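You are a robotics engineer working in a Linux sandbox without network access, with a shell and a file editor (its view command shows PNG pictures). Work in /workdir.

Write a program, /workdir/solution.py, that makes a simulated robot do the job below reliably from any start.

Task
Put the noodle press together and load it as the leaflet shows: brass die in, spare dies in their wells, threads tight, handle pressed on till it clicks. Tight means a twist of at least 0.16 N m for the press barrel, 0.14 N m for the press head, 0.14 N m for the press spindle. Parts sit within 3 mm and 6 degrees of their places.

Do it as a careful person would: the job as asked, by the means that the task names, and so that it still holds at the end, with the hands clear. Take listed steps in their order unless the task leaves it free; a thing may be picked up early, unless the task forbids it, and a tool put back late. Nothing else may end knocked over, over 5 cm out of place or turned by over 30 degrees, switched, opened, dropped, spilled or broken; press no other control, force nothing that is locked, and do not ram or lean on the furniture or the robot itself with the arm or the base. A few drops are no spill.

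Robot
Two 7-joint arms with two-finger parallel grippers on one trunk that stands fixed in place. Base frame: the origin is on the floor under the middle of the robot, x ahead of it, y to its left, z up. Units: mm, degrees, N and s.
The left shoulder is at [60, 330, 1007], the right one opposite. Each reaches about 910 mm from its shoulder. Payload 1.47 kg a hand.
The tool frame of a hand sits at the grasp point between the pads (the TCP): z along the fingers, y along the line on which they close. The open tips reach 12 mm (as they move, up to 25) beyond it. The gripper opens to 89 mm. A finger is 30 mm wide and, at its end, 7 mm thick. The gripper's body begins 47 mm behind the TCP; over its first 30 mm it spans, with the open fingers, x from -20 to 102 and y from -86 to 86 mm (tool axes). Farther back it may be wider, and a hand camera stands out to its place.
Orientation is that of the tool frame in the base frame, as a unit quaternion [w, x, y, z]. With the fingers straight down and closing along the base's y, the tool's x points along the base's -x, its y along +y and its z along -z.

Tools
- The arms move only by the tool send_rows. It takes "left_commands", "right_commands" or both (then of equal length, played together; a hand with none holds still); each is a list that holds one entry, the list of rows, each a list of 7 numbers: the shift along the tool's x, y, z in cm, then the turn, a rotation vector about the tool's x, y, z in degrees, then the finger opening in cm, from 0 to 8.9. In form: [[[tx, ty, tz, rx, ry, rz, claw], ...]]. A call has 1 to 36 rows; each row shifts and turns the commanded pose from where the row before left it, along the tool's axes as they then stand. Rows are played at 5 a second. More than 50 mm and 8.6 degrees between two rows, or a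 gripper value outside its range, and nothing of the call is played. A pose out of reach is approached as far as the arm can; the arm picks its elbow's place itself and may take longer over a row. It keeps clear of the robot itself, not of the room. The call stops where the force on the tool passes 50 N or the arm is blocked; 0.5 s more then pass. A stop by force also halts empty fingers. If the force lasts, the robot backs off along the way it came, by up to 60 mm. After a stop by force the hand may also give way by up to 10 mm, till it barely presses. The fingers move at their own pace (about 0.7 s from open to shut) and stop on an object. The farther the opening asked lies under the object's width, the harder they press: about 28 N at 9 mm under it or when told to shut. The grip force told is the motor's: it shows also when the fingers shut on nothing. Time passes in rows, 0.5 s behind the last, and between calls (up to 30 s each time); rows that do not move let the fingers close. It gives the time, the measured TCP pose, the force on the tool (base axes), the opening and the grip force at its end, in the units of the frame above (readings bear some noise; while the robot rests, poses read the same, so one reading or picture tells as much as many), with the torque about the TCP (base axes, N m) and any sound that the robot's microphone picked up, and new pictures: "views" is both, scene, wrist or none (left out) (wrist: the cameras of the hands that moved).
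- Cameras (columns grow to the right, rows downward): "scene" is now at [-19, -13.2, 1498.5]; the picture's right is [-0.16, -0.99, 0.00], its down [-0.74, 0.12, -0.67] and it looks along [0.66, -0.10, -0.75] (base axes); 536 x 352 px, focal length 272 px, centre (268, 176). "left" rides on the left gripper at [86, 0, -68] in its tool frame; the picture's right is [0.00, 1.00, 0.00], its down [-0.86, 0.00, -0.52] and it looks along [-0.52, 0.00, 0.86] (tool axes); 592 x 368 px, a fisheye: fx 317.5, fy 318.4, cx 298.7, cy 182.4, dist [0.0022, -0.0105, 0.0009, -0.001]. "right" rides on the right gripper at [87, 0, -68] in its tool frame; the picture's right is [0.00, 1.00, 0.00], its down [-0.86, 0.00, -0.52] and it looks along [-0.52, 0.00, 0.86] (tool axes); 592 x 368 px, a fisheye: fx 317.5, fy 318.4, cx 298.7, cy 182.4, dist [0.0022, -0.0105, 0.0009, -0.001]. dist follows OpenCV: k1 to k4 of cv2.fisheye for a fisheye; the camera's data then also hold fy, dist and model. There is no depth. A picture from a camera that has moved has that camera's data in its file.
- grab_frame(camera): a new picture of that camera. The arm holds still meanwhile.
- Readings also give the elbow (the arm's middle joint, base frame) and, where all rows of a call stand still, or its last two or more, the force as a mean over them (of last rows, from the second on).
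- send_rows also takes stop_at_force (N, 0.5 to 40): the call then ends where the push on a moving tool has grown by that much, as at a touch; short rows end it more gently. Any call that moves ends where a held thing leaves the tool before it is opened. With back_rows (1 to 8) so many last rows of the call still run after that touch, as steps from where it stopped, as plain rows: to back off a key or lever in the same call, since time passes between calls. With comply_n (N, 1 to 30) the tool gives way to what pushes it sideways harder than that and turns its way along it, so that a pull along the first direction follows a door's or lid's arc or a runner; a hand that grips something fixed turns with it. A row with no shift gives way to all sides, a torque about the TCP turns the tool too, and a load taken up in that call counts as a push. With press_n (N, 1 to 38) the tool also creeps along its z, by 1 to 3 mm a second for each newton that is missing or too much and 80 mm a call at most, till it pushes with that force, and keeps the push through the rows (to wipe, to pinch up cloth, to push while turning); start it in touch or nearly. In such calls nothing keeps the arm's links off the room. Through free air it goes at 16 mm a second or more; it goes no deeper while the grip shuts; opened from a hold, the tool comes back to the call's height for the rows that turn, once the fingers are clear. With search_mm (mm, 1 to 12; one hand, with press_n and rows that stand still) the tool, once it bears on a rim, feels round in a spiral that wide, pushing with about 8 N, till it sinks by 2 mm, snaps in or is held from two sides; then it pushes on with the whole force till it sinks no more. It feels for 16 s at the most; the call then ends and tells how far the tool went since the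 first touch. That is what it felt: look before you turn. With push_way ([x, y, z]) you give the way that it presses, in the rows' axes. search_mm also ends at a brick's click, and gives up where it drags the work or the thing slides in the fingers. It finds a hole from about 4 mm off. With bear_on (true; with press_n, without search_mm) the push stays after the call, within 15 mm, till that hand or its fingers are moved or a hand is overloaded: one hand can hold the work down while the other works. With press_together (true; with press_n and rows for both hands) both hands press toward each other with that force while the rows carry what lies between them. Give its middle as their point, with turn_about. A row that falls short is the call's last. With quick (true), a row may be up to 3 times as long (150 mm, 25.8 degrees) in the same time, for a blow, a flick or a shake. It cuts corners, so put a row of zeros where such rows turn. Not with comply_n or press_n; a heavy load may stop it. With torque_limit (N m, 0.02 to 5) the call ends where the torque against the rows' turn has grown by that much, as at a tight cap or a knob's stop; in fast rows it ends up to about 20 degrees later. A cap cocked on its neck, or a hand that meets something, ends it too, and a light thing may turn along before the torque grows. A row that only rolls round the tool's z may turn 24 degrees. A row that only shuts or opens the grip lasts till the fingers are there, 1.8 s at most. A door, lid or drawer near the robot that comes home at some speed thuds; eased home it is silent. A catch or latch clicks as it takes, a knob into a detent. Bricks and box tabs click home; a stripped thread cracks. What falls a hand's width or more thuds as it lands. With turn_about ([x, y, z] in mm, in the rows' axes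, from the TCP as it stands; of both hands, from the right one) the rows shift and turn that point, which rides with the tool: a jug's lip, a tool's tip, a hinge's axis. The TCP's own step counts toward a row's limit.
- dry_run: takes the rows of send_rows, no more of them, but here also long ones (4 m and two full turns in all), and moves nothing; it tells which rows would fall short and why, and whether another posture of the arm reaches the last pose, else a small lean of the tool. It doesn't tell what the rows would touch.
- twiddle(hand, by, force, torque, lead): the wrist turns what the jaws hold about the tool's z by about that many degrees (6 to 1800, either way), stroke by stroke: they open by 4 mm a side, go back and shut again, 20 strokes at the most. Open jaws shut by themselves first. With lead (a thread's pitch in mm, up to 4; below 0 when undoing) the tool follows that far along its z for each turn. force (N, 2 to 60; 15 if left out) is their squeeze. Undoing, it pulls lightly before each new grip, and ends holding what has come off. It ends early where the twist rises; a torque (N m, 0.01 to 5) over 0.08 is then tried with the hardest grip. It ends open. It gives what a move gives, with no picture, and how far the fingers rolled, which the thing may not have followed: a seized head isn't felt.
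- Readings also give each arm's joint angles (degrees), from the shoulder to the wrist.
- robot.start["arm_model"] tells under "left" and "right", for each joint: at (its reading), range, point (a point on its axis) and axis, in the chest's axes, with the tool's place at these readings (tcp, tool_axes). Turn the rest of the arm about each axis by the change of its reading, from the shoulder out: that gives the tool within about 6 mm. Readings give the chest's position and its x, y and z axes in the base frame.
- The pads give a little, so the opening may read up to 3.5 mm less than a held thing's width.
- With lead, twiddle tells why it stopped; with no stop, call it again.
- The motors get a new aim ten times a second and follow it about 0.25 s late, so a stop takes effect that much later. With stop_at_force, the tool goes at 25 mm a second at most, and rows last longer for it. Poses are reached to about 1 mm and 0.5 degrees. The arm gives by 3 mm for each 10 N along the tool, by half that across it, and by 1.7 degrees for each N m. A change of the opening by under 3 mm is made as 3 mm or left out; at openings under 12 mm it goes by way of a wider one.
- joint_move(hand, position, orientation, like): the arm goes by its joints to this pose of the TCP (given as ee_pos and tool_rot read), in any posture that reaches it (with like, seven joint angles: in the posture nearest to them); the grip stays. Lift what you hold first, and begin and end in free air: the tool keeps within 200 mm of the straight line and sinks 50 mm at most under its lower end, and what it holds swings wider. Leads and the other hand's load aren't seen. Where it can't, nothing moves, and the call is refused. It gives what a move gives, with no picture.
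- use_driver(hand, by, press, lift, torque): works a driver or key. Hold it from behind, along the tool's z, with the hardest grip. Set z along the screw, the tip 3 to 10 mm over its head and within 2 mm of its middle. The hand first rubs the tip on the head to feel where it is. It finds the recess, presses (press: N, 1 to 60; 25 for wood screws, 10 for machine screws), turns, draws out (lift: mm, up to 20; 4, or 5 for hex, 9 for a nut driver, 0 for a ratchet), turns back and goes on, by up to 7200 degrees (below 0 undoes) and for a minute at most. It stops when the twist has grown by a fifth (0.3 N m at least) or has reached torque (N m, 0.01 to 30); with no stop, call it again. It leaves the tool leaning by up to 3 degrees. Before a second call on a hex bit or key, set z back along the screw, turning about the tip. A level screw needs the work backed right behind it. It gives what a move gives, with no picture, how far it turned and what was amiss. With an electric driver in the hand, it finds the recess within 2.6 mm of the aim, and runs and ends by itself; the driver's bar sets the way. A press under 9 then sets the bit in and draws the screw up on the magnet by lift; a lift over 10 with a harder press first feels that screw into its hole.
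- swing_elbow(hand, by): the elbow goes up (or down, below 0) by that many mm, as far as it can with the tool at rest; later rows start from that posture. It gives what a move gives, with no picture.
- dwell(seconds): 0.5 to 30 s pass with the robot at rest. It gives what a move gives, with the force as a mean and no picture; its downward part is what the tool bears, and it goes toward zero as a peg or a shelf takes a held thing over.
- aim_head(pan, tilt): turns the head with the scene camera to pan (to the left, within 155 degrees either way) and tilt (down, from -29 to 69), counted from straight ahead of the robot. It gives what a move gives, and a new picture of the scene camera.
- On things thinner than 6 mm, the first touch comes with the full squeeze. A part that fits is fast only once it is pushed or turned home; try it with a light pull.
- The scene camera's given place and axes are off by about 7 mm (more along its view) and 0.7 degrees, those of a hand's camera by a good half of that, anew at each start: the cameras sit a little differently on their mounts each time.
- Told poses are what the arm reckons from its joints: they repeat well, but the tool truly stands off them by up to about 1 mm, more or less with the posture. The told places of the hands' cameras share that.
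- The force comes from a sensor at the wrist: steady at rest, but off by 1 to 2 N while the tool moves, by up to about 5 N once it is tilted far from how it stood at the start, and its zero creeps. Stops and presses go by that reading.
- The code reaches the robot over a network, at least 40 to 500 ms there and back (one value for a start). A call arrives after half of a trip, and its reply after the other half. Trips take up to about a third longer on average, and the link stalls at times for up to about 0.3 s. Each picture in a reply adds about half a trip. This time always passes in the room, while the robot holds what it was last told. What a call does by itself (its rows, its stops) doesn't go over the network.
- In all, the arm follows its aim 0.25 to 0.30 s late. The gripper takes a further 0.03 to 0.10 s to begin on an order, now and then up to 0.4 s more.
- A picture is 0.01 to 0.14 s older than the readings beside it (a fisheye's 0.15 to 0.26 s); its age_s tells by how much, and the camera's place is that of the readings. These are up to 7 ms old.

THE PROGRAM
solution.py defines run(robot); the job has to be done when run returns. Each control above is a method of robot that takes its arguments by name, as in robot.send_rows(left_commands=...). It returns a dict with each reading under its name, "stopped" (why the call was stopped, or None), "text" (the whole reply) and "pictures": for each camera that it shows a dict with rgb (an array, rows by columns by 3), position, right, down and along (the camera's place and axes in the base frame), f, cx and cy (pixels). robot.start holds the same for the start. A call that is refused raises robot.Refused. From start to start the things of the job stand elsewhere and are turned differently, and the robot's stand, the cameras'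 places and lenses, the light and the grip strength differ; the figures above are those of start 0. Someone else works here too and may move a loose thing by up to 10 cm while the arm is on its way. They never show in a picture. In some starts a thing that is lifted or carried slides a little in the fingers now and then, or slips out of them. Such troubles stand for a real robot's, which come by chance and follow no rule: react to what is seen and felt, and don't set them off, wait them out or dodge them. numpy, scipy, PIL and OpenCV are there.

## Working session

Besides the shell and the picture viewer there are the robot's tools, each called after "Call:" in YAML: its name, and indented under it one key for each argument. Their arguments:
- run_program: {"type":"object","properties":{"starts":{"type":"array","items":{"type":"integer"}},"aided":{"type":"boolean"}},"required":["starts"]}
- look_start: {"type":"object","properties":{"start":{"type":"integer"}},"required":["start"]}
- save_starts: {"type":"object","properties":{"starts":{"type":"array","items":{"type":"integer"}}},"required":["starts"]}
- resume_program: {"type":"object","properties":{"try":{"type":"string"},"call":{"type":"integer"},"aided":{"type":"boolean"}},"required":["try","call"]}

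Start 0 reads:
t: 0.0
left_ee_pos: [391.5, 555.4, 1085.3]
left_tool_rot: [0.0, 0.001, 1.0, 0.0]
left_contact_force: [0.0, 0.0, 0.0]
left_torque: [0.0, 0.0, 0.0]
left_finger_gap: 88.8
left_finger_force: 0.0
left_joint angles: [-32.7, -15.0, -1.3, 113.1, -0.4, 81.9, 146.0]
left_elbow: [38.1, 316.9, 1304.0]
right_ee_pos: [415.3, -307.4, 1028.0]
right_tool_rot: [0.001, 0.0, 1.0, 0.001]
right_contact_force: [0.0, 0.0, 0.0]
right_torque: [0.0, 0.0, 0.0]
right_finger_gap: 88.8
right_finger_force: 0.1
right_joint angles: [64.2, -38.5, -46.4, 128.6, -27.1, 81.1, -150.7]
right_elbow: [27.0, -484.9, 1259.0]
chest position: [0.1, 0.1, 1007.0]
chest axes: [[1.0, -0.0004, 0.0], [0.0004, 1.0, 0.0], [0.0, 0.0, 1.0]]
head pan, tilt: [-9.0, 48.2]
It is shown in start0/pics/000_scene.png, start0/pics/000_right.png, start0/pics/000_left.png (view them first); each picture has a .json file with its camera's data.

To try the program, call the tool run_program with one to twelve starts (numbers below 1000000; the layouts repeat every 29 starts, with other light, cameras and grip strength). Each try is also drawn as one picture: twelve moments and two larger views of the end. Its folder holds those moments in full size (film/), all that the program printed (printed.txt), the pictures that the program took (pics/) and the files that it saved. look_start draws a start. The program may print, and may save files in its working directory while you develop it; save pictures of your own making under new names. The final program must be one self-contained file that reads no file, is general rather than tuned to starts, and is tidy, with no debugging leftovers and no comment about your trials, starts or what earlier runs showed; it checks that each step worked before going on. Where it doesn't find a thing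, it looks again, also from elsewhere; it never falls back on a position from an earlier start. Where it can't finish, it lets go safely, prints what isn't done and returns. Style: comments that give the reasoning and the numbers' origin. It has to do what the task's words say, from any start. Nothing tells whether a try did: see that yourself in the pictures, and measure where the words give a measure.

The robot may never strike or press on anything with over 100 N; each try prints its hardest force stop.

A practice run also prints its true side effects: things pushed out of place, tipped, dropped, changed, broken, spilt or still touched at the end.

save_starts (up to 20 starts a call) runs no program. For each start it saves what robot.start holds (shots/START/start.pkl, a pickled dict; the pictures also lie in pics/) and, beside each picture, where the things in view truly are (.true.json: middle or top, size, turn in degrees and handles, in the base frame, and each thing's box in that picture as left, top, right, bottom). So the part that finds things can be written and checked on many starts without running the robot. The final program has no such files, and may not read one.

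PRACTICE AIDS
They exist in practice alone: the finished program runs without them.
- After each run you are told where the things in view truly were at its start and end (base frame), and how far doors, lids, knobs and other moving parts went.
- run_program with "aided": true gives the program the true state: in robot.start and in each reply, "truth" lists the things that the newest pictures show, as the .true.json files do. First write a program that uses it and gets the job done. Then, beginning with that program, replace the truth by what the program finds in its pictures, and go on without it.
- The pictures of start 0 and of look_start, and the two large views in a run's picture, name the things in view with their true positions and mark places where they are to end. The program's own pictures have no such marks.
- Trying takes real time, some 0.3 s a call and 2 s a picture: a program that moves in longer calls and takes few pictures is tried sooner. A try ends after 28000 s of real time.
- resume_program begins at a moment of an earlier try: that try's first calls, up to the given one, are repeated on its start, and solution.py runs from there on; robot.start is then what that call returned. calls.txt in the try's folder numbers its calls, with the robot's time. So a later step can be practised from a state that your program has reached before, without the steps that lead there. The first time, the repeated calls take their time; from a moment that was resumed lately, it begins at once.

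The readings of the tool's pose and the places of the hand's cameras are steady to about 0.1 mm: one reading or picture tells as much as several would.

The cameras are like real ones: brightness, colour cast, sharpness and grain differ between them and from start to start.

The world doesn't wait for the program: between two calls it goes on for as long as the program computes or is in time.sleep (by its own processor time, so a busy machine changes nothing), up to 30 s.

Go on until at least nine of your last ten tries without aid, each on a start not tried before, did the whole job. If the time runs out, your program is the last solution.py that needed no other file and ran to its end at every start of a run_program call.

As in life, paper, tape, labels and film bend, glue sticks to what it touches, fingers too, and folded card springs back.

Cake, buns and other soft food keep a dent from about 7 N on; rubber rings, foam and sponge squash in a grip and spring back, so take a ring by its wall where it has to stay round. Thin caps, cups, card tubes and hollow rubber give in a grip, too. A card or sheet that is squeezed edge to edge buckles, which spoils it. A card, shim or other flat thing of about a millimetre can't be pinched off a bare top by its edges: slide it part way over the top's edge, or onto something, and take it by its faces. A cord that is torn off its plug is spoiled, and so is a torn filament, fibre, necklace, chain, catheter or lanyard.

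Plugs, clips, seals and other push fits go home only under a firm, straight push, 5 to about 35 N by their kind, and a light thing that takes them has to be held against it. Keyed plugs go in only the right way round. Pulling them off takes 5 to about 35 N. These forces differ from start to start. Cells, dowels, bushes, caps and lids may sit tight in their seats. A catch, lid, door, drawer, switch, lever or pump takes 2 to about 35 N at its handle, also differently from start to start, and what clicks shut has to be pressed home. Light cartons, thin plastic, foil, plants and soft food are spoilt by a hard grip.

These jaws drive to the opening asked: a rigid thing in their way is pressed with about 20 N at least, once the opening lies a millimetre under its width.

```bash
cd /workdir; ls -la . start0 start0/pics; cat start0/pics/*.json; nproc; free -g
```

```text
.:
total 16
drwxr-xr-x  4 agent agent 4096 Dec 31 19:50 .
drwxr-xr-x 22 root  root  4096 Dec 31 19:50 ..
drwxr-xr-x  2 agent agent 4096 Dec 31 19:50 pics
drwxr-xr-x  3 agent agent 4096 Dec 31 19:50 start0

start0:
total 12
drwxr-xr-x 3 agent agent 4096 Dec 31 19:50 .
drwxr-xr-x 4 agent agent 4096 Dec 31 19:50 ..
drwxr-xr-x 2 agent agent 4096 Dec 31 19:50 pics

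start0/pics:
total 808
drwxr-xr-x 2 agent agent   4096 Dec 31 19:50 .
drwxr-xr-x 3 agent agent   4096 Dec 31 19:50 ..
-rw-r--r-- 1 agent agent    271 Jan  1  1970 000_left.json
-rw-r--r-- 1 agent agent 298859 Jan  1  1970 000_left.png
-rw-r--r-- 1 agent agent    270 Jan  1  1970 000_right.json
-rw-r--r-- 1 agent agent 256768 Jan  1  1970 000_right.png
-rw-r--r-- 1 agent agent    197 Jan  1  1970 000_scene.json
-rw-r--r-- 1 agent agent 249720 Jan  1  1970 000_scene.png
{"position": [305.6, 554.6, 1152.9], "right": [0.0014, 1.0, -0.0001], "down": [0.8558, -0.0012, 0.5173], "along": [0.5173, -0.0008, -0.8558], "f": 317.5, "cx": 298.7, "cy": 182.4, "fy": 318.4, "dist": [0.0022, -0.0105, 0.0009, -0.001], "model": "fisheye", "age_s": 0.218}{"position": [327.8, -308.1, 1094.8], "right": [0.0006, 1.0, 0.0019], "down": [0.8545, -0.0016, 0.5194], "along": [0.5194, 0.0013, -0.8545], "f": 317.5, "cx": 298.7, "cy": 182.4, "fy": 318.4, "dist": [0.0022, -0.0105, 0.0009, -0.001], "model": "fisheye", "age_s": 0.223}{"position": [-19.0, -13.2, 1498.5], "right": [-0.1573, -0.9876, 0.0], "down": [-0.7361, 0.1172, -0.6666], "along": [0.6583, -0.1049, -0.7454], "f": 272.4, "cx": 268.0, "cy": 176.0, "age_s": 0.023}2
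               total        used        free      shared  buff/cache   available
Mem:               3           0           3           0           0           3
Swap:              0           0           0
```

View /workdir/start0/pics/000_scene.png

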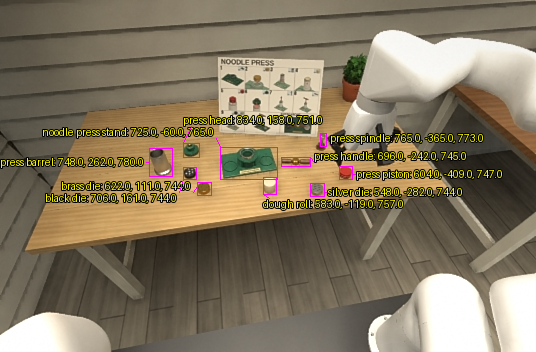

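View /workdir/start0/pics/000_right.png

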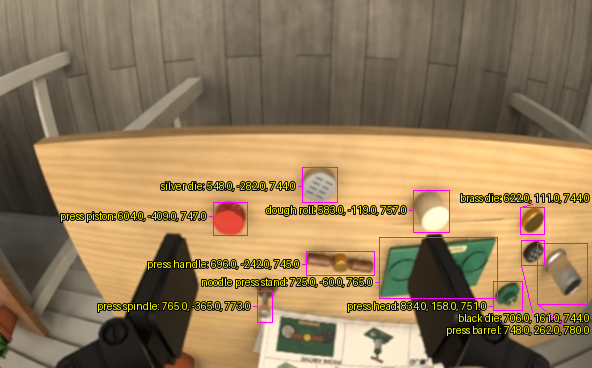

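View /workdir/start0/pics/000_left.png

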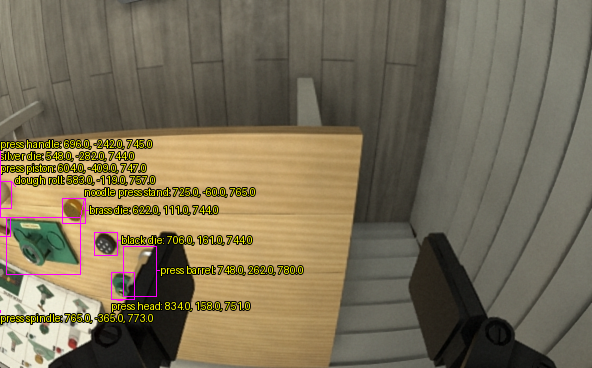

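Call:
save_starts:
  starts: [0,1,2,3,4,5,6,7,8,9,10,11,12,13,14]

```text
shots/0: start.pkl, pics/000_scene.true.json, pics/000_right.true.json, pics/000_left.true.json
shots/1: start.pkl, pics/000_scene.true.json, pics/000_right.true.json, pics/000_left.true.json
shots/2: start.pkl, pics/000_scene.true.json, pics/000_right.true.json, pics/000_left.true.json
shots/3: start.pkl, pics/000_scene.true.json, pics/000_right.true.json, pics/000_left.true.json
shots/4: start.pkl, pics/000_scene.true.json, pics/000_right.true.json, pics/000_left.true.json
shots/5: start.pkl, pics/000_scene.true.json, pics/000_right.true.json, pics/000_left.true.json
shots/6: start.pkl, pics/000_scene.true.json, pics/000_right.true.json, pics/000_left.true.json
shots/7: start.pkl, pics/000_scene.true.json, pics/000_right.true.json, pics/000_left.true.json
shots/8: start.pkl, pics/000_scene.true.json, pics/000_right.true.json, pics/000_left.true.json
shots/9: start.pkl, pics/000_scene.true.json, pics/000_right.true.json, pics/000_left.true.json
shots/10: start.pkl, pics/000_scene.true.json, pics/000_right.true.json, pics/000_left.true.json
shots/11: start.pkl, pics/000_scene.true.json, pics/000_right.true.json, pics/000_left.true.json
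shots/12: start.pkl, pics/000_scene.true.json, pics/000_right.true.json, pics/000_left.true.json
shots/13: start.pkl, pics/000_scene.true.json, pics/000_right.true.json, pics/000_left.true.json
shots/14: start.pkl, pics/000_scene.true.json, pics/000_right.true.json, pics/000_left.true.json
```

```bash
cd /workdir; ls -R shots | head -40; cat shots/0/pics/*scene*.true.json; python3 -c "
import pickle
d=pickle.load(open('shots/0/start.pkl','rb'))
for k,v in d.items():
    if k!='pictures': print(k,':',v)
for k,v in d['pictures'].items(): print(k,{a:(b if a!='rgb' else b.shape) for a,b in v.items()})
"; python3 -V; pip list 2>/dev/null
```

```text
shots:
0
1
10
11
12
13
14
2
3
4
5
6
7
8
9

shots/0:
pics
start.pkl

shots/0/pics:
000_left.json
000_left.png
000_left.true.json
000_right.json
000_right.png
000_right.true.json
000_scene.json
000_scene.png
000_scene.true.json

shots/1:
pics
start.pkl

shots/1/pics:
000_left.json
000_left.png
000_left.true.json
{"time_s": 0.0, "things": [{"name": "noodle press stand", "centre": [725.0, -60.0, 765.0], "size": [204.0, 124.0, 60.0], "yaw": -88.0, "tilt": 0, "foot_top_z": [735.0, 795.0], "box": [220, 147, 277, 179]}, {"name": "brass die", "centre": [622.0, 111.0, 744.0], "size": [46.0, 46.0, 18.0], "yaw": -110.0, "tilt": 0, "foot_top_z": [735.0, 753.0], "box": [197, 182, 211, 195]}, {"name": "dough roll", "centre": [583.0, -119.0, 757.0], "size": [43.0, 43.0, 44.0], "yaw": -107.0, "tilt": 0, "foot_top_z": [735.0, 779.0], "box": [263, 177, 276, 194]}, {"name": "press piston", "centre": [604.0, -409.0, 747.0], "size": [46.0, 46.0, 24.0], "yaw": -78.0, "tilt": 0, "foot_top_z": [735.0, 759.0], "box": [339, 166, 352, 179]}, {"name": "silver die", "centre": [548.0, -282.0, 744.0], "size": [46.0, 46.0, 18.0], "yaw": -118.0, "tilt": 0, "foot_top_z":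 [735.0, 753.0], "box": [310, 183, 324, 196]}, {"name": "black die", "centre": [706.0, 161.0, 744.0], "size": [46.0, 46.0, 18.0], "yaw": -52.0, "tilt": 0, "foot_top_z": [735.0, 753.0], "box": [183, 167, 196, 179]}, {"name": "press barrel", "centre": [748.0, 262.0, 780.0], "size": [64.0, 64.0, 90.0], "yaw": -84.0, "tilt": 0, "foot_top_z": [735.0, 825.0], "box": [149, 148, 172, 176]}, {"name": "press head", "centre": [834.0, 158.0, 751.0], "size": [62.0, 62.0, 32.0], "yaw": -66.0, "tilt": 0, "foot_top_z": [735.0, 767.0], "box": [183, 143, 199, 157]}, {"name": "press spindle", "centre": [765.0, -365.0, 773.0], "size": [22.0, 22.0, 76.0], "yaw": -90.0, "tilt": 0, "foot_top_z": [735.0, 811.0], "box": [320, 133, 326, 146]}, {"name": "press handle", "centre": [696.0, -242.0, 745.0], "size": [112.0, 26.0, 20.0], "yaw": -103.0, "tilt": 0, "foot_top_z": [735.0, 755.0], "box": [281, 157, 310, 166]}]}stopped : None
text : t: 0.0
left_ee_pos: [391.5, 555.4, 1085.3]
left_tool_rot: [0.0, 0.001, 1.0, 0.0]
left_contact_force: [0.0, 0.0, 0.0]
left_torque: [0.0, 0.0, 0.0]
left_finger_gap: 88.8
left_finger_force: 0.0
left_joint angles: [-32.7, -15.0, -1.3, 113.1, -0.4, 81.9, 146.0]
left_elbow: [38.1, 316.9, 1304.0]
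right_ee_pos: [415.3, -307.4, 1028.0]
right_tool_rot: [0.001, 0.0, 1.0, 0.001]
right_contact_force: [0.0, 0.0, 0.0]
right_torque: [0.0, 0.0, 0.0]
right_finger_gap: 88.8
right_finger_force: 0.1
right_joint angles: [64.2, -38.5, -46.4, 128.6, -27.1, 81.1, -150.7]
right_elbow: [27.0, -484.9, 1259.0]
chest position: [0.1, 0.1, 1007.0]
chest axes: [[1.0, -0.0004, 0.0], [0.0004, 1.0, 0.0], [0.0, 0.0, 1.0]]
head pan, tilt: [-9.0, 48.2]
t : 0.0
left_ee_pos : [391.5, 555.4, 1085.3]
left_tool_rot : [0.0, 0.001, 1.0, 0.0]
left_contact_force : [0.0, 0.0, 0.0]
left_torque : [0.0, 0.0, 0.0]
left_finger_gap : 88.8
left_finger_force : 0.0
left_joint angles : [-32.7, -15.0, -1.3, 113.1, -0.4, 81.9, 146.0]
left_elbow : [38.1, 316.9, 1304.0]
right_ee_pos : [415.3, -307.4, 1028.0]
right_tool_rot : [0.001, 0.0, 1.0, 0.001]
right_contact_force : [0.0, 0.0, 0.0]
right_torque : [0.0, 0.0, 0.0]
right_finger_gap : 88.8
right_finger_force : 0.1
right_joint angles : [64.2, -38.5, -46.4, 128.6, -27.1, 81.1, -150.7]
right_elbow : [27.0, -484.9, 1259.0]
chest position : [0.1, 0.1, 1007.0]
chest axes : [[1.0, -0.0004, 0.0], [0.0004, 1.0, 0.0], [0.0, 0.0, 1.0]]
head pan, tilt : [-9.0, 48.2]
arm_model : {'left': {'at': [-32.67, -15.01, -1.35, 113.11, -0.36, 81.95, 146.03], 'range': [[-175.0, 175.0], [-116.0, 118.0], [-175.0, 175.0], [-3.0, 181.0], [-175.0, 175.0], [-95.0, 178.0], [-175.0, 175.0]], 'point': [[60.0, 330.0, 0.0], [60.0, 330.0, 0.0], [-3.9, 289.0, 283.0], [38.1, 317.4, 296.6], [328.3, 513.2, 325.1], [328.3, 513.2, 325.1], [391.3, 555.6, 228.0]], 'axis': [[0.0, 0.0, -1.0], [-0.5399, 0.8418, 0.0], [0.218, 0.1398, -0.9659], [-0.5589, 0.8292, -0.0061], [-0.8215, -0.5526, 0.1409], [-0.5581, 0.8298, 0.0001], [0.0008, 0.0004, 1.0]], 'slides': [False, False, False, False, False, False, False], 'tcp':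 [391.1, 555.5, 78.2], 'tool_axes': [[-1.0, 0.0008, 0.0008], [0.0008, 1.0, -0.0004], [-0.0008, -0.0004, -1.0]]}, 'right': {'at': [64.23, -38.5, -46.38, 128.63, -27.07, 81.06, -150.69], 'range': [[-175.0, 175.0], [-116.0, 118.0], [-175.0, 175.0], [-3.0, 181.0], [-175.0, 175.0], [-95.0, 178.0], [-175.0, 175.0]], 'point': [[60.0, -330.0, 0.0], [60.0, -330.0, 0.0], [-19.3, -494.3, 229.3], [27.2, -485.3, 251.8], [348.9, -345.2, 267.6], [348.9, -345.2, 267.6], [415.3, -307.8, 170.8]], 'axis': [[0.0, 0.0, 1.0], [-0.9005, 0.4348, 0.0], [-0.2707, -0.5606, 0.7826], [-0.3749, 0.8101, 0.4507], [0.8617, 0.4839, -0.1531], [-0.4895, 0.872, 0.001], [0.0016, 0.002, -1.0]], 'slides': [False, False, False, False, False, False, False], 'tcp': [415.5, -307.5, 21.0], 'tool_axes': [[-1.0, 0.0001, -0.0016], [0.0001, 1.0, 0.002], [0.0016, 0.002, -1.0]]}}
scene {'position': array([ -19. ,  -13.2, 1498.5]), 'right': array([-0.1573, -0.9876,  0.    ]), 'down': array([-0.7361,  0.1172, -0.6666]), 'along': array([ 0.6583, -0.1049, -0.7454]), 'f': 272.4, 'cx': 268.0, 'cy': 176.0, 'age_s': 0.023, 'rgb': (352, 536, 3)}
right {'position': array([ 327.8, -308.1, 1094.8]), 'right': array([6.0e-04, 1.0e+00, 1.9e-03]), 'down': array([ 0.8545, -0.0016,  0.5194]), 'along': array([ 0.5194,  0.0013, -0.8545]), 'f': 317.5, 'cx': 298.7, 'cy': 182.4, 'fy': 318.4, 'dist': array([ 0.0022, -0.0105,  0.0009, -0.001 ]), 'model': 'fisheye', 'age_s': 0.223, 'rgb': (368, 592, 3)}
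left {'position': array([ 305.6,  554.6, 1152.9]), 'right': array([ 1.4e-03,  1.0e+00, -1.0e-04]), 'down': array([ 0.8558, -0.0012,  0.5173]), 'along': array([ 5.173e-01, -8.000e-04, -8.558e-01]), 'f': 317.5, 'cx': 298.7, 'cy': 182.4, 'fy': 318.4, 'dist': array([ 0.0022, -0.0105,  0.0009, -0.001 ]), 'model': 'fisheye', 'age_s': 0.218, 'rgb': (368, 592, 3)}
Python 3.13.15
```

Call:
save_starts:
  starts: [15,16,17,18,19,20,21,22,23,24,25,26,27,28]

```text
shots/15: start.pkl, pics/000_scene.true.json, pics/000_right.true.json, pics/000_left.true.json
shots/16: start.pkl, pics/000_scene.true.json, pics/000_right.true.json, pics/000_left.true.json
shots/17: start.pkl, pics/000_scene.true.json, pics/000_right.true.json, pics/000_left.true.json
shots/18: start.pkl, pics/000_scene.true.json, pics/000_right.true.json, pics/000_left.true.json
shots/19: start.pkl, pics/000_scene.true.json, pics/000_right.true.json, pics/000_left.true.json
shots/20: start.pkl, pics/000_scene.true.json, pics/000_right.true.json, pics/000_left.true.json
shots/21: start.pkl, pics/000_scene.true.json, pics/000_right.true.json, pics/000_left.true.json
shots/22: start.pkl, pics/000_scene.true.json, pics/000_right.true.json, pics/000_left.true.json
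shots/23: start.pkl, pics/000_scene.true.json, pics/000_right.true.json, pics/000_left.true.json
shots/24: start.pkl, pics/000_scene.true.json, pics/000_right.true.json, pics/000_left.true.json
shots/25: start.pkl, pics/000_scene.true.json, pics/000_right.true.json, pics/000_left.true.json
shots/26: start.pkl, pics/000_scene.true.json, pics/000_right.true.json, pics/000_left.true.json
shots/27: start.pkl, pics/000_scene.true.json, pics/000_right.true.json, pics/000_left.true.json
shots/28: start.pkl, pics/000_scene.true.json, pics/000_right.true.json, pics/000_left.true.json
```

```bash
cd /workdir; python3 -c "
import cv2, numpy, scipy, PIL; print(cv2.__version__, numpy.__version__, scipy.__version__, PIL.__version__)
for m in ['matplotlib','sklearn','skimage','torch','numba']:
    try:
        __import__(m); print(m,'ok')
    except Exception as e: print(m,'no')
"; python3 -c "
import cv2,numpy as np
ims=[cv2.imread(f'shots/{i}/pics/000_scene.png') for i in range(12)]
print([i.shape for i in ims])
ims=[cv2.resize(i,(536,352)) for i in ims]
cv2.imwrite('/tmp/m.png',np.vstack([np.hstack(ims[i*3:i*3+3]) for i in range(4)]))
"
```

```text
4.12.0 2.3.5 1.16.1 12.3.0
matplotlib no
sklearn no
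skimage no
torch no
numba no
[(352, 536, 3), (352, 536, 3), (352, 536, 3), (352, 536, 3), (352, 536, 3), (352, 536, 3), (352, 536, 3), (352, 536, 3), (352, 536, 3), (352, 536, 3), (352, 536, 3), (352, 536, 3)]
```

View /tmp/m.png

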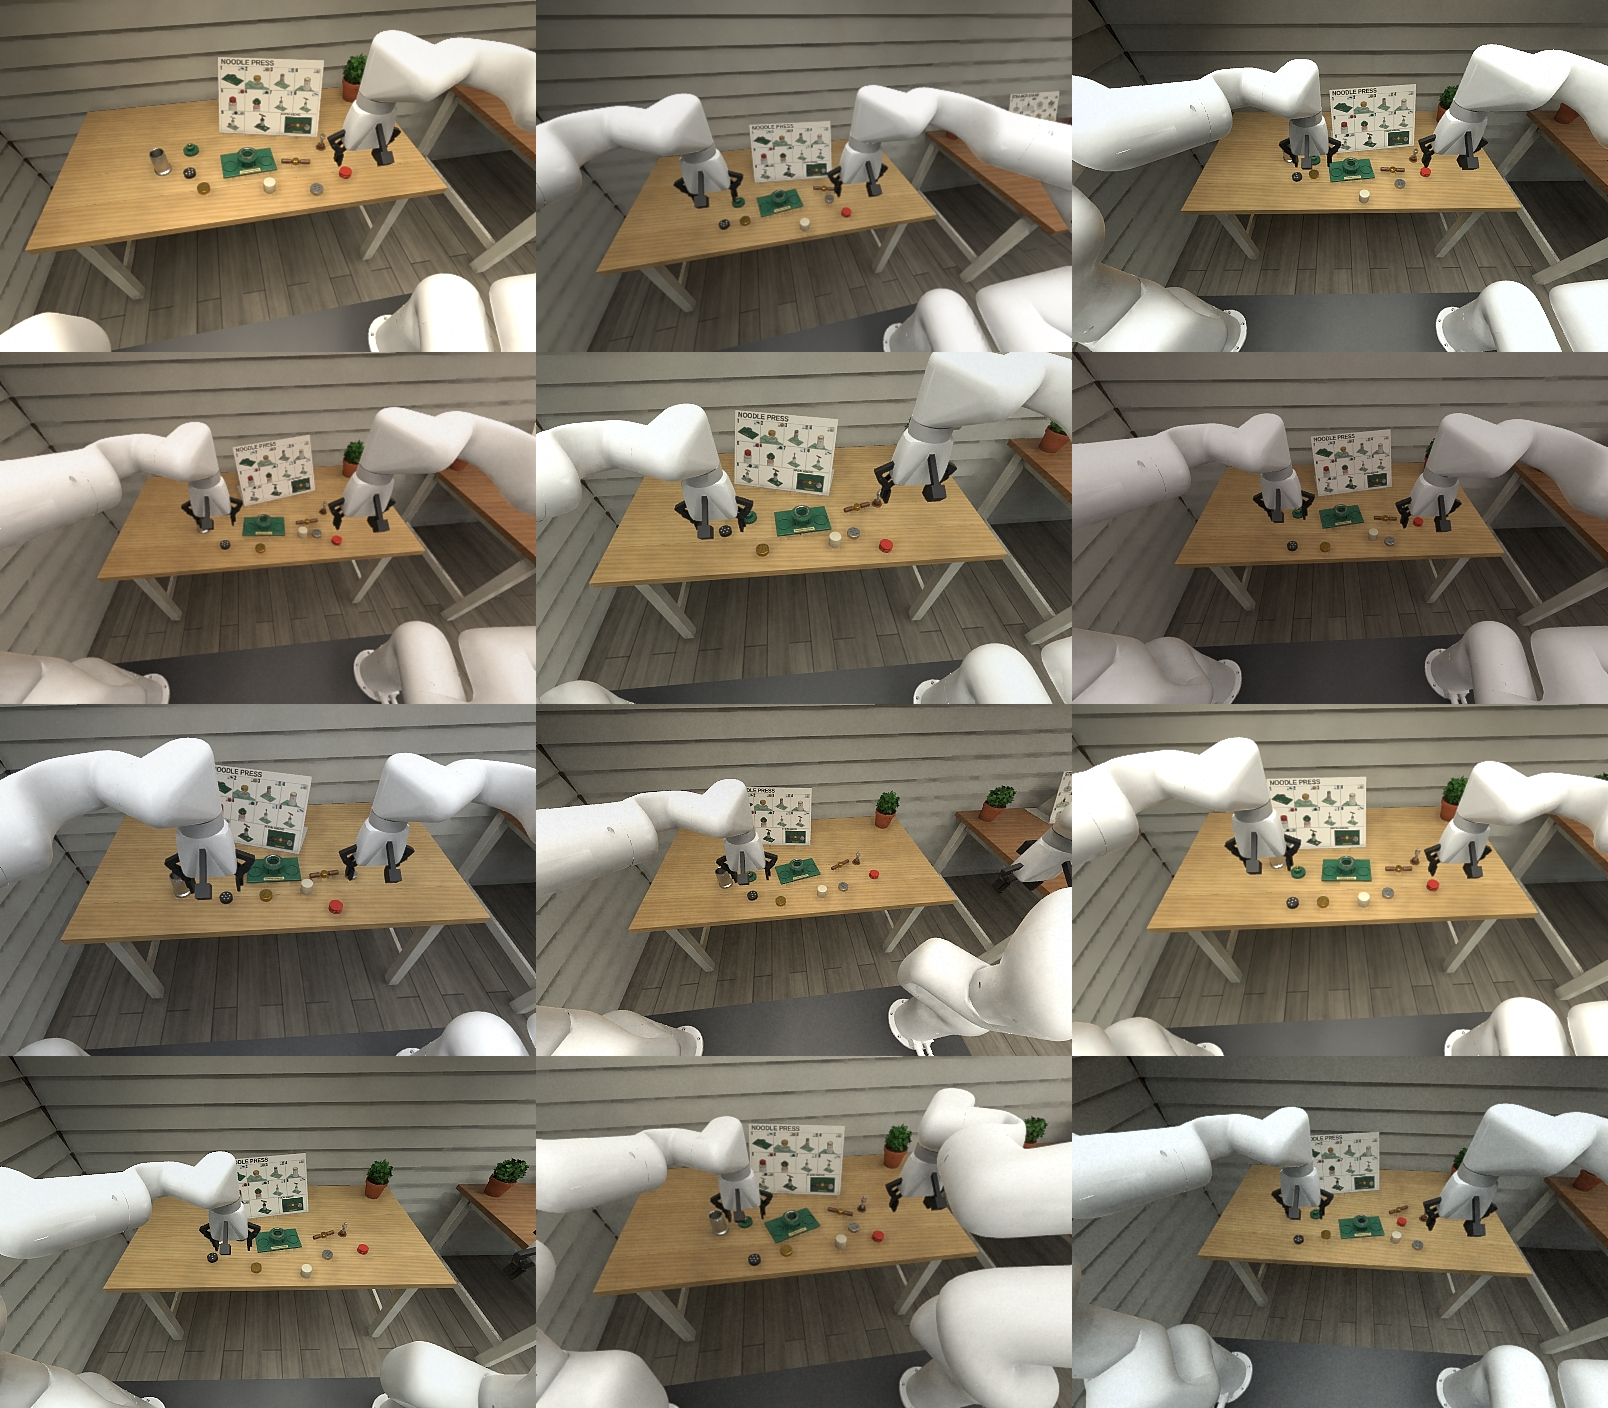

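```bash
cd /workdir; cat > /tmp/t.py <<'E'
import json,pickle,glob
import numpy as np
names=None
allp={}
for s in range(29):
    T={}
    for c in ['scene','left','right']:
        for t in json.load(open(f'shots/{s}/pics/000_{c}.true.json'))['things']:
            T[t['name']]=t
    d=pickle.load(open(f'shots/{s}/start.pkl','rb'))
    print(s,'L',d['left_ee_pos'],d['left_tool_rot'],'R',d['right_ee_pos'],d['right_tool_rot'],d['chest position'],d['head pan, tilt'],d['pictures']['scene']['f'],d['pictures']['left']['f'])
    print('   ',' | '.join(f"{k.replace('press ','')}:{int(v['centre'][0])},{int(v['centre'][1])},{int(v['foot_top_z'][0])} y{int(v['yaw'])}" for k,v in sorted(T.items())))
    for k,v in T.items(): allp.setdefault(k,[]).append(v['centre']+v['size']+[v['yaw'],v['tilt']])
for k,v in allp.items():
    v=np.array(v); print(k,len(v),v.min(0),v.max(0))
E
python3 /tmp/t.py
```

```text
0 L [391.5, 555.4, 1085.3] [0.0, 0.001, 1.0, 0.0] R [415.3, -307.4, 1028.0] [0.001, 0.0, 1.0, 0.001] [0.1, 0.1, 1007.0] [-9.0, 48.2] 272.4 317.5
    black die:706,161,735 y-52 | brass die:622,111,735 y-110 | dough roll:583,-119,735 y-107 | noodle stand:725,-60,735 y-88 | barrel:748,262,735 y-84 | handle:696,-242,735 y-103 | head:834,158,735 y-66 | piston:604,-409,735 y-78 | spindle:765,-365,735 y-90 | silver die:548,-282,735 y-118
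1 L [439.9, 144.0, 1066.0] [0.0, 0.0, 1.0, 0.001] R [391.7, -246.5, 1077.2] [0.001, 0.001, 1.0, 0.0] [0.2, 0.1, 1007.0] [-10.8, 40.7] 209.8 317.5
    black die:602,209,735 y-116 | brass die:604,120,735 y-111 | dough roll:525,-131,735 y-84 | noodle stand:688,-41,735 y-82 | barrel:885,219,735 y-95 | handle:737,-276,735 y-105 | head:723,154,735 y-121 | piston:562,-334,735 y-106 | spindle:765,-365,735 y-90 | silver die:661,-283,735 y-95
2 L [455.3, 83.4, 1035.0] [0.0, 0.0, 1.0, 0.001] R [410.9, -282.8, 1076.0] [-0.001, 0.0, 1.0, 0.001] [0.1, -0.1, 1007.1] [-0.4, 47.9] 221.4 317.5
    black die:650,194,735 y-103 | brass die:666,118,735 y-74 | dough roll:527,-101,735 y-109 | noodle stand:692,-53,735 y-83 | barrel:781,245,735 y-114 | handle:690,-250,735 y-95 | head:761,123,735 y-94 | piston:670,-399,735 y-117 | spindle:765,-365,735 y-90 | silver die:603,-268,735 y-91
3 L [450.4, 106.8, 1038.7] [0.0, 0.0, 1.0, 0.0] R [367.6, -282.0, 1078.2] [0.0, 0.002, 1.0, 0.0] [0.1, 0.1, 1006.9] [-5.8, 48.1] 211.7 317.5
    black die:593,134,735 y-66 | brass die:558,-23,735 y-116 | dough roll:618,-224,735 y-86 | noodle stand:692,-50,735 y-95 | barrel:709,243,735 y-62 | handle:699,-264,735 y-86 | head:827,137,735 y-78 | piston:565,-372,735 y-110 | spindle:765,-365,735 y-90 | silver die:617,-293,735 y-93
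4 L [435.7, 156.3, 1011.9] [0.0, 0.0, 1.0, 0.0] R [427.5, -275.9, 1086.8] [0.0, 0.001, 1.0, 0.0] [-0.1, 0.1, 1006.9] [-4.6, 48.3] 267.8 317.5
    black die:661,233,735 y-72 | brass die:562,94,735 y-124 | dough roll:574,-161,735 y-119 | noodle stand:691,-54,735 y-85 | barrel:765,239,735 y-97 | handle:745,-278,735 y-74 | head:727,151,735 y-83 | piston:541,-337,735 y-80 | spindle:765,-365,735 y-90 | silver die:610,-237,735 y-74
5 L [445.7, 125.6, 1036.1] [-0.001, 0.0, 1.0, 0.0] R [382.4, -260.6, 1054.2] [-0.001, 0.001, 1.0, -0.001] [-0.0, 0.2, 1007.0] [-2.1, 47.4] 215.0 317.5
    black die:547,170,735 y-90 | brass die:535,28,735 y-96 | dough roll:585,-188,735 y-99 | noodle stand:722,-51,735 y-81 | barrel:831,278,735 y-65 | handle:697,-266,735 y-96 | head:751,161,735 y-74 | piston:664,-419,735 y-87 | spindle:765,-365,735 y-90 | silver die:555,-259,735 y-65
6 L [379.3, 96.3, 1070.4] [0.0, 0.0, 1.0, 0.0] R [453.1, -267.6, 1006.1] [0.0, 0.001, 1.0, 0.0] [-0.0, -0.2, 1007.1] [-2.9, 47.2] 277.5 317.5
    black die:613,127,735 y-85 | brass die:614,-14,735 y-107 | dough roll:633,-160,735 y-97 | noodle stand:742,-47,735 y-90 | barrel:660,287,735 y-81 | handle:705,-238,735 y-83 | head:758,161,735 y-74 | piston:546,-247,735 y-91 | spindle:765,-365,735 y-90 | silver die:696,-338,735 y-86
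7 L [450.0, 106.9, 1017.8] [0.0, 0.0, 1.0, 0.0] R [311.0, -641.5, 1038.2] [0.0, 0.001, 1.0, 0.0] [0.0, -0.0, 1007.1] [-6.1, 47.6] 210.1 317.5
    black die:594,162,735 y-104 | brass die:549,37,735 y-76 | dough roll:574,-150,735 y-114 | noodle stand:732,-53,735 y-77 | barrel:687,292,735 y-62 | handle:750,-275,735 y-62 | head:715,180,735 y-71 | piston:661,-423,735 y-100 | spindle:765,-365,735 y-90 | silver die:601,-256,735 y-69
8 L [438.9, 147.3, 1062.4] [0.0, 0.0, 1.0, 0.0] R [458.9, -330.1, 1002.3] [0.0, 0.001, 1.0, 0.0] [0.1, -0.1, 1007.1] [-2.1, 47.9] 253.3 317.5
    black die:561,146,735 y-126 | brass die:560,32,735 y-109 | dough roll:553,-118,735 y-96 | noodle stand:724,-65,735 y-93 | barrel:783,230,735 y-110 | handle:719,-284,735 y-93 | head:721,135,735 y-81 | piston:619,-399,735 y-95 | spindle:765,-365,735 y-90 | silver die:590,-217,735 y-124
9 L [451.2, 102.9, 1006.0] [0.0, 0.0, 1.0, 0.0] R [306.4, -645.7, 1049.6] [0.001, 0.001, 1.0, 0.001] [-0.1, -0.1, 1006.9] [-1.6, 44.0] 226.7 317.5
    black die:623,239,735 y-105 | brass die:564,46,735 y-73 | dough roll:534,-157,735 y-85 | noodle stand:726,-50,735 y-81 | barrel:733,232,735 y-63 | handle:754,-271,735 y-69 | head:758,126,735 y-78 | piston:656,-429,735 y-75 | spindle:765,-365,735 y-90 | silver die:630,-265,735 y-125
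10 L [535.2, 97.9, 979.0] [-0.001, -0.003, 1.0, -0.001] R [452.2, -359.1, 1044.9] [0.0, -0.001, 1.0, 0.001] [-0.0, -0.1, 1007.1] [-7.0, 47.5] 253.2 317.5
    black die:541,106,735 y-98 | brass die:569,-14,735 y-93 | dough roll:575,-225,735 y-93 | noodle stand:705,-49,735 y-70 | barrel:715,245,735 y-123 | handle:754,-265,735 y-116 | head:745,146,735 y-77 | piston:593,-381,735 y-121 | spindle:765,-365,735 y-90 | silver die:654,-298,735 y-77
11 L [442.3, 136.5, 1053.5] [0.0, 0.0, 1.0, 0.0] R [384.3, -258.3, 1088.9] [0.001, 0.002, 1.0, 0.0] [0.2, 0.0, 1007.1] [3.1, 49.3] 216.8 317.5
    black die:588,227,735 y-113 | brass die:625,107,735 y-113 | dough roll:616,-209,735 y-100 | noodle stand:684,-53,735 y-80 | barrel:756,294,735 y-119 | handle:817,-248,735 y-62 | head:758,171,735 y-75 | piston:727,-251,735 y-83 | spindle:765,-365,735 y-90 | silver die:590,-305,735 y-110
12 L [391.3, 555.0, 1067.9] [0.0, 0.0, 1.0, 0.0] R [442.4, -318.3, 1059.7] [0.001, 0.0, 1.0, 0.001] [0.1, 0.0, 1006.9] [-9.5, 40.1] 269.8 317.5
    black die:580,204,735 y-64 | brass die:565,18,735 y-96 | dough roll:549,-158,735 y-76 | noodle stand:695,-43,735 y-79 | barrel:776,228,735 y-123 | handle:722,-269,735 y-109 | head:716,125,735 y-90 | piston:618,-381,735 y-82 | spindle:765,-365,735 y-90 | silver die:540,-244,735 y-122
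13 L [443.6, 132.0, 1029.8] [0.0, 0.0, 1.0, -0.001] R [379.8, -264.2, 1086.6] [0.001, 0.0, 1.0, 0.0] [-0.2, -0.1, 1006.9] [-4.4, 47.2] 272.3 317.5
    black die:625,106,735 y-92 | brass die:556,15,735 y-97 | dough roll:550,-192,735 y-127 | noodle stand:724,-62,735 y-87 | barrel:711,245,735 y-54 | handle:763,-250,735 y-104 | head:713,100,735 y-96 | piston:662,-376,735 y-113 | spindle:765,-365,735 y-90 | silver die:601,-304,735 y-83
14 L [457.0, 75.3, 1018.3] [0.0, 0.0, 1.0, 0.0] R [372.4, -274.6, 1088.0] [0.0, 0.001, 1.0, -0.001] [0.0, 0.1, 1007.0] [-12.1, 48.2] 243.7 317.5
    black die:622,196,735 y-109 | brass die:624,117,735 y-88 | dough roll:620,-201,735 y-119 | noodle stand:686,-43,735 y-102 | barrel:856,209,735 y-116 | handle:799,-268,735 y-88 | head:755,171,735 y-99 | piston:529,-374,735 y-103 | spindle:765,-365,735 y-90 | silver die:591,-296,735 y-67
15 L [382.2, 85.0, 1064.3] [0.0, 0.001, 1.0, 0.0] R [376.4, -269.4, 1088.7] [0.0, 0.001, 1.0, 0.0] [-0.0, -0.2, 1007.1] [1.1, 48.7] 273.8 317.5
    black die:536,165,735 y-107 | brass die:615,18,735 y-95 | dough roll:677,-203,735 y-96 | noodle stand:745,-27,735 y-88 | barrel:682,294,735 y-94 | handle:776,-262,735 y-101 | head:733,156,735 y-120 | piston:616,-279,735 y-100 | spindle:765,-365,735 y-90 | silver die:537,-288,735 y-110
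16 L [383.1, 78.5, 1057.0] [0.0, 0.002, 1.0, 0.0] R [415.2, -204.1, 1014.0] [0.0, 0.0, 1.0, -0.001] [0.0, 0.1, 1007.1] [-0.7, 48.3] 212.4 317.5
    black die:606,171,735 y-56 | brass die:554,48,735 y-57 | dough roll:603,-180,735 y-89 | noodle stand:695,-37,735 y-92 | barrel:708,258,735 y-69 | handle:798,-207,735 y-85 | head:751,152,735 y-114 | piston:555,-255,735 y-73 | spindle:765,-365,735 y-90 | silver die:663,-250,735 y-102
17 L [459.9, 53.7, 999.1] [0.0, 0.0, 1.0, 0.0] R [491.9, -272.1, 1008.2] [-0.001, 0.002, 1.0, 0.0] [0.1, 0.1, 1006.9] [-2.2, 48.9] 255.7 317.5
    black die:668,165,735 y-82 | brass die:527,46,735 y-94 | dough roll:698,-265,735 y-84 | noodle stand:677,-46,735 y-98 | barrel:719,262,735 y-101 | handle:809,-278,735 y-122 | head:797,151,735 y-101 | piston:718,-427,735 y-119 | spindle:765,-365,735 y-90 | silver die:582,-304,735 y-65
18 L [453.9, 88.7, 1030.1] [0.0, 0.0, 1.0, 0.0] R [494.5, -346.0, 988.7] [0.0, 0.0, 1.0, 0.0] [-0.1, -0.1, 1006.9] [-11.3, 49.3] 209.4 317.5
    black die:591,207,735 y-82 | brass die:552,61,735 y-115 | dough roll:690,-243,735 y-94 | noodle stand:674,-42,735 y-96 | barrel:885,215,735 y-114 | handle:750,-265,735 y-86 | head:700,172,735 y-94 | piston:658,-409,735 y-100 | spindle:765,-365,735 y-90 | silver die:620,-299,735 y-105
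19 L [441.0, 141.0, 993.5] [0.0, 0.001, 1.0, 0.0] R [487.5, -339.5, 996.6] [0.0, -0.001, 1.0, -0.001] [0.0, -0.1, 1007.0] [-1.4, 47.8] 257.9 317.5
    black die:625,238,735 y-82 | brass die:577,116,735 y-91 | dough roll:690,-244,735 y-74 | noodle stand:685,-52,735 y-114 | barrel:797,244,735 y-120 | handle:768,-269,735 y-75 | head:709,142,735 y-90 | piston:575,-395,735 y-83 | spindle:765,-365,735 y-90 | silver die:543,-289,735 y-105
20 L [453.2, 94.7, 1032.9] [0.0, 0.0, 1.0, 0.0] R [380.5, -263.8, 1088.9] [0.002, 0.001, 1.0, 0.001] [-0.1, 0.1, 1006.9] [-0.3, 46.7] 251.6 317.5
    black die:540,177,735 y-71 | brass die:576,43,735 y-85 | dough roll:566,-76,735 y-110 | noodle stand:708,-46,735 y-85 | barrel:879,186,735 y-53 | handle:770,-260,735 y-81 | head:760,160,735 y-87 | piston:677,-297,735 y-119 | spindle:765,-365,735 y-90 | silver die:556,-175,735 y-71
21 L [454.7, 85.6, 1033.6] [0.0, 0.001, 1.0, 0.0] R [470.5, -271.2, 995.4] [0.0, 0.0, 1.0, 0.0] [0.0, 0.1, 1007.0] [-5.5, 47.8] 223.1 317.5
    black die:564,93,735 y-89 | brass die:539,3,735 y-106 | dough roll:762,-244,735 y-113 | noodle stand:765,-48,735 y-75 | barrel:649,274,735 y-87 | handle:696,-273,735 y-83 | head:646,122,735 y-88 | piston:607,-295,735 y-89 | spindle:765,-365,735 y-90 | silver die:625,-190,735 y-77
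22 L [453.0, 93.2, 1044.9] [0.0, 0.001, 1.0, 0.0] R [415.3, -203.3, 1080.1] [0.0, 0.0, 1.0, 0.0] [0.1, -0.2, 1006.9] [0.0, 48.5] 199.8 317.5
    black die:581,97,735 y-105 | brass die:660,106,735 y-87 | dough roll:547,-81,735 y-97 | noodle stand:698,-65,735 y-88 | barrel:669,282,735 y-93 | handle:748,-266,735 y-61 | head:798,150,735 y-62 | piston:535,-313,735 y-83 | spindle:765,-365,735 y-90 | silver die:552,-158,735 y-56
23 L [485.0, 623.6, 1026.3] [0.001, -0.003, 1.0, 0.0] R [459.9, -313.2, 1022.9] [0.0, 0.0, 1.0, 0.0] [-0.1, 0.0, 1007.0] [-15.7, 36.3] 233.8 317.5
    black die:646,220,735 y-120 | brass die:582,52,735 y-88 | dough roll:547,-124,735 y-83 | noodle stand:714,-48,735 y-77 | barrel:811,227,735 y-113 | handle:743,-248,735 y-73 | head:753,129,735 y-106 | piston:692,-396,735 y-99 | spindle:765,-365,735 y-90 | silver die:558,-244,735 y-125
24 L [449.7, 110.4, 1025.8] [0.0, 0.0, 1.0, 0.0] R [539.2, -294.1, 983.6] [0.002, 0.001, 1.0, 0.0] [-0.0, -0.3, 1007.0] [-7.1, 48.4] 230.9 317.5
    black die:591,163,735 y-88 | brass die:552,72,735 y-122 | dough roll:630,-209,735 y-82 | noodle stand:670,-47,735 y-91 | barrel:863,252,735 y-111 | handle:753,-237,735 y-79 | head:800,113,735 y-85 | piston:608,-402,735 y-64 | spindle:765,-365,735 y-90 | silver die:581,-291,735 y-94
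25 L [512.8, 105.9, 981.7] [-0.001, 0.001, 1.0, 0.001] R [408.2, -217.2, 1072.7] [0.001, 0.0, 1.0, -0.001] [-0.1, -0.0, 1007.0] [0.8, 48.8] 226.9 317.5
    black die:565,88,735 y-90 | brass die:552,-11,735 y-87 | dough roll:689,-251,735 y-85 | noodle stand:711,-49,735 y-93 | barrel:704,286,735 y-116 | handle:858,-142,735 y-82 | head:787,134,735 y-68 | piston:531,-358,735 y-113 | spindle:765,-365,735 y-90 | silver die:692,-330,735 y-78
26 L [373.5, 117.0, 1069.9] [0.0, 0.001, 1.0, 0.0] R [429.9, -295.2, 1001.9] [0.0, 0.001, 1.0, 0.0] [0.2, -0.0, 1007.1] [-5.1, 47.7] 256.2 317.5
    black die:543,125,735 y-106 | brass die:541,38,735 y-126 | dough roll:625,-112,735 y-101 | noodle stand:745,-44,735 y-84 | barrel:702,243,735 y-98 | handle:767,-253,735 y-69 | head:679,119,735 y-79 | piston:592,-412,735 y-97 | spindle:765,-365,735 y-90 | silver die:550,-249,735 y-52
27 L [458.7, 63.4, 998.7] [0.001, 0.001, 1.0, -0.001] R [486.2, -307.3, 989.9] [0.0, 0.0, 1.0, 0.0] [-0.0, -0.1, 1007.0] [-4.2, 48.4] 244.4 317.5
    black die:555,83,735 y-72 | brass die:542,7,735 y-79 | dough roll:711,-256,735 y-89 | noodle stand:692,-51,735 y-70 | barrel:712,281,735 y-119 | handle:851,-211,735 y-104 | head:842,108,735 y-120 | piston:622,-285,735 y-96 | spindle:765,-365,735 y-90 | silver die:545,-261,735 y-70
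28 L [441.0, 139.9, 1005.8] [0.0, 0.0, 1.0, 0.0] R [379.9, -265.0, 1072.1] [0.0, 0.0, 1.0, 0.0] [0.1, -0.1, 1007.1] [-4.2, 48.4] 253.2 317.5
    black die:609,210,735 y-95 | brass die:566,112,735 y-63 | dough roll:579,-161,735 y-95 | noodle stand:702,-49,735 y-90 | barrel:727,285,735 y-75 | handle:839,-226,735 y-89 | head:834,99,735 y-116 | piston:575,-368,735 y-81 | spindle:765,-365,735 y-90 | silver die:706,-340,735 y-113
noodle press stand 29 [ 670.  -65.  765.  204.  124.   60. -114.    0.] [765. -27. 765. 204. 124.  60. -70.   0.]
brass die 29 [ 527.  -23.  744.   46.   46.   18. -126.    0.] [666. 120. 744.  46.  46.  18. -57.   0.]
dough roll 29 [ 525. -265.  757.   43.   43.   44. -127.    0.] [762. -76. 757.  43.  43.  44. -74.   0.]
press piston 29 [ 529. -429.  747.   46.   46.   24. -121.    0.] [ 727. -247.  747.   46.   46.   24.  -64.    0.]
silver die 29 [ 537. -340.  744.   46.   46.   18. -125.    0.] [ 706. -158.  744.   46.   46.   18.  -52.    0.]
black die 29 [ 536.   83.  744.   46.   46.   18. -126.    0.] [706. 239. 744.  46.  46.  18. -52.   0.]
press barrel 29 [ 649.  186.  780.   64.   64.   90. -123.    0.] [885. 294. 780.  64.  64.  90. -53.   0.]
press head 29 [ 646.   99.  751.   62.   62.   32. -121.    0.] [842. 180. 751.  62.  62.  32. -62.   0.]
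press spindle 29 [ 765. -365.  773.   22.   22.   76.  -90.    0.] [ 765. -365.  773.   22.   22.   76.  -90.    0.]
press handle 29 [ 690. -284.  745.  112.   26.   20. -122.    0.] [ 858. -142.  745.  112.   26.   20.  -61.    0.]
```

Call:
look_start:
  start: 4

```text
t: 0.0
left_ee_pos: [435.7, 156.3, 1011.9]
left_tool_rot: [0.0, 0.0, 1.0, 0.0]
left_contact_force: [0.0, 0.0, 0.0]
left_torque: [0.0, 0.0, 0.0]
left_finger_gap: 88.8
left_finger_force: 0.0
left_joint angles: [39.6, -12.6, -13.6, 122.4, -3.1, 69.8, -152.6]
left_elbow: [56.9, 347.9, 1304.1]
right_ee_pos: [427.5, -275.9, 1086.8]
right_tool_rot: [0.0, 0.001, 1.0, 0.0]
right_contact_force: [0.0, 0.0, 0.0]
right_torque: [0.0, 0.0, 0.0]
right_finger_gap: 88.8
right_finger_force: 0.1
right_joint angles: [86.8, -44.8, -51.6, 115.3, -33.7, 95.3, -138.5]
right_elbow: [91.0, -516.2, 1237.9]
chest position: [-0.1, 0.1, 1006.9]
chest axes: [[1.0, -0.0004, 0.0], [0.0004, 1.0, 0.0], [0.0, 0.0, 1.0]]
head pan, tilt: [-4.6, 48.3]
pictures: runs/003_start4/pics/000_scene.png, runs/003_start4/pics/000_right.png, runs/003_start4/pics/000_left.png
```

View /workdir/runs/003_start4/pics/000_scene.png

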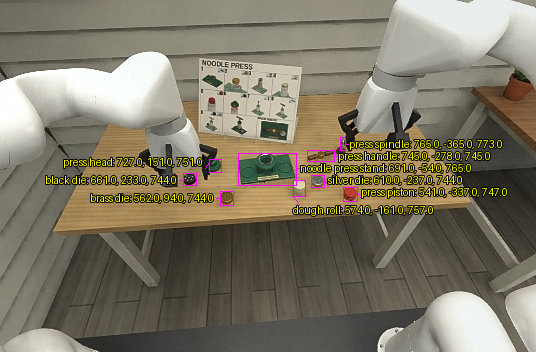

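```bash
cd /workdir; python3 -c "
import cv2,numpy as np
a=cv2.imread('shots/4/pics/000_scene.png')[50:150,190:310]
b=cv2.imread('shots/0/pics/000_scene.png')[50:150,210:330]
cv2.imwrite('/tmp/m.png',cv2.resize(np.hstack([a,b]),None,fx=6,fy=6,interpolation=cv2.INTER_CUBIC))
"
```

```text
(no output)
```

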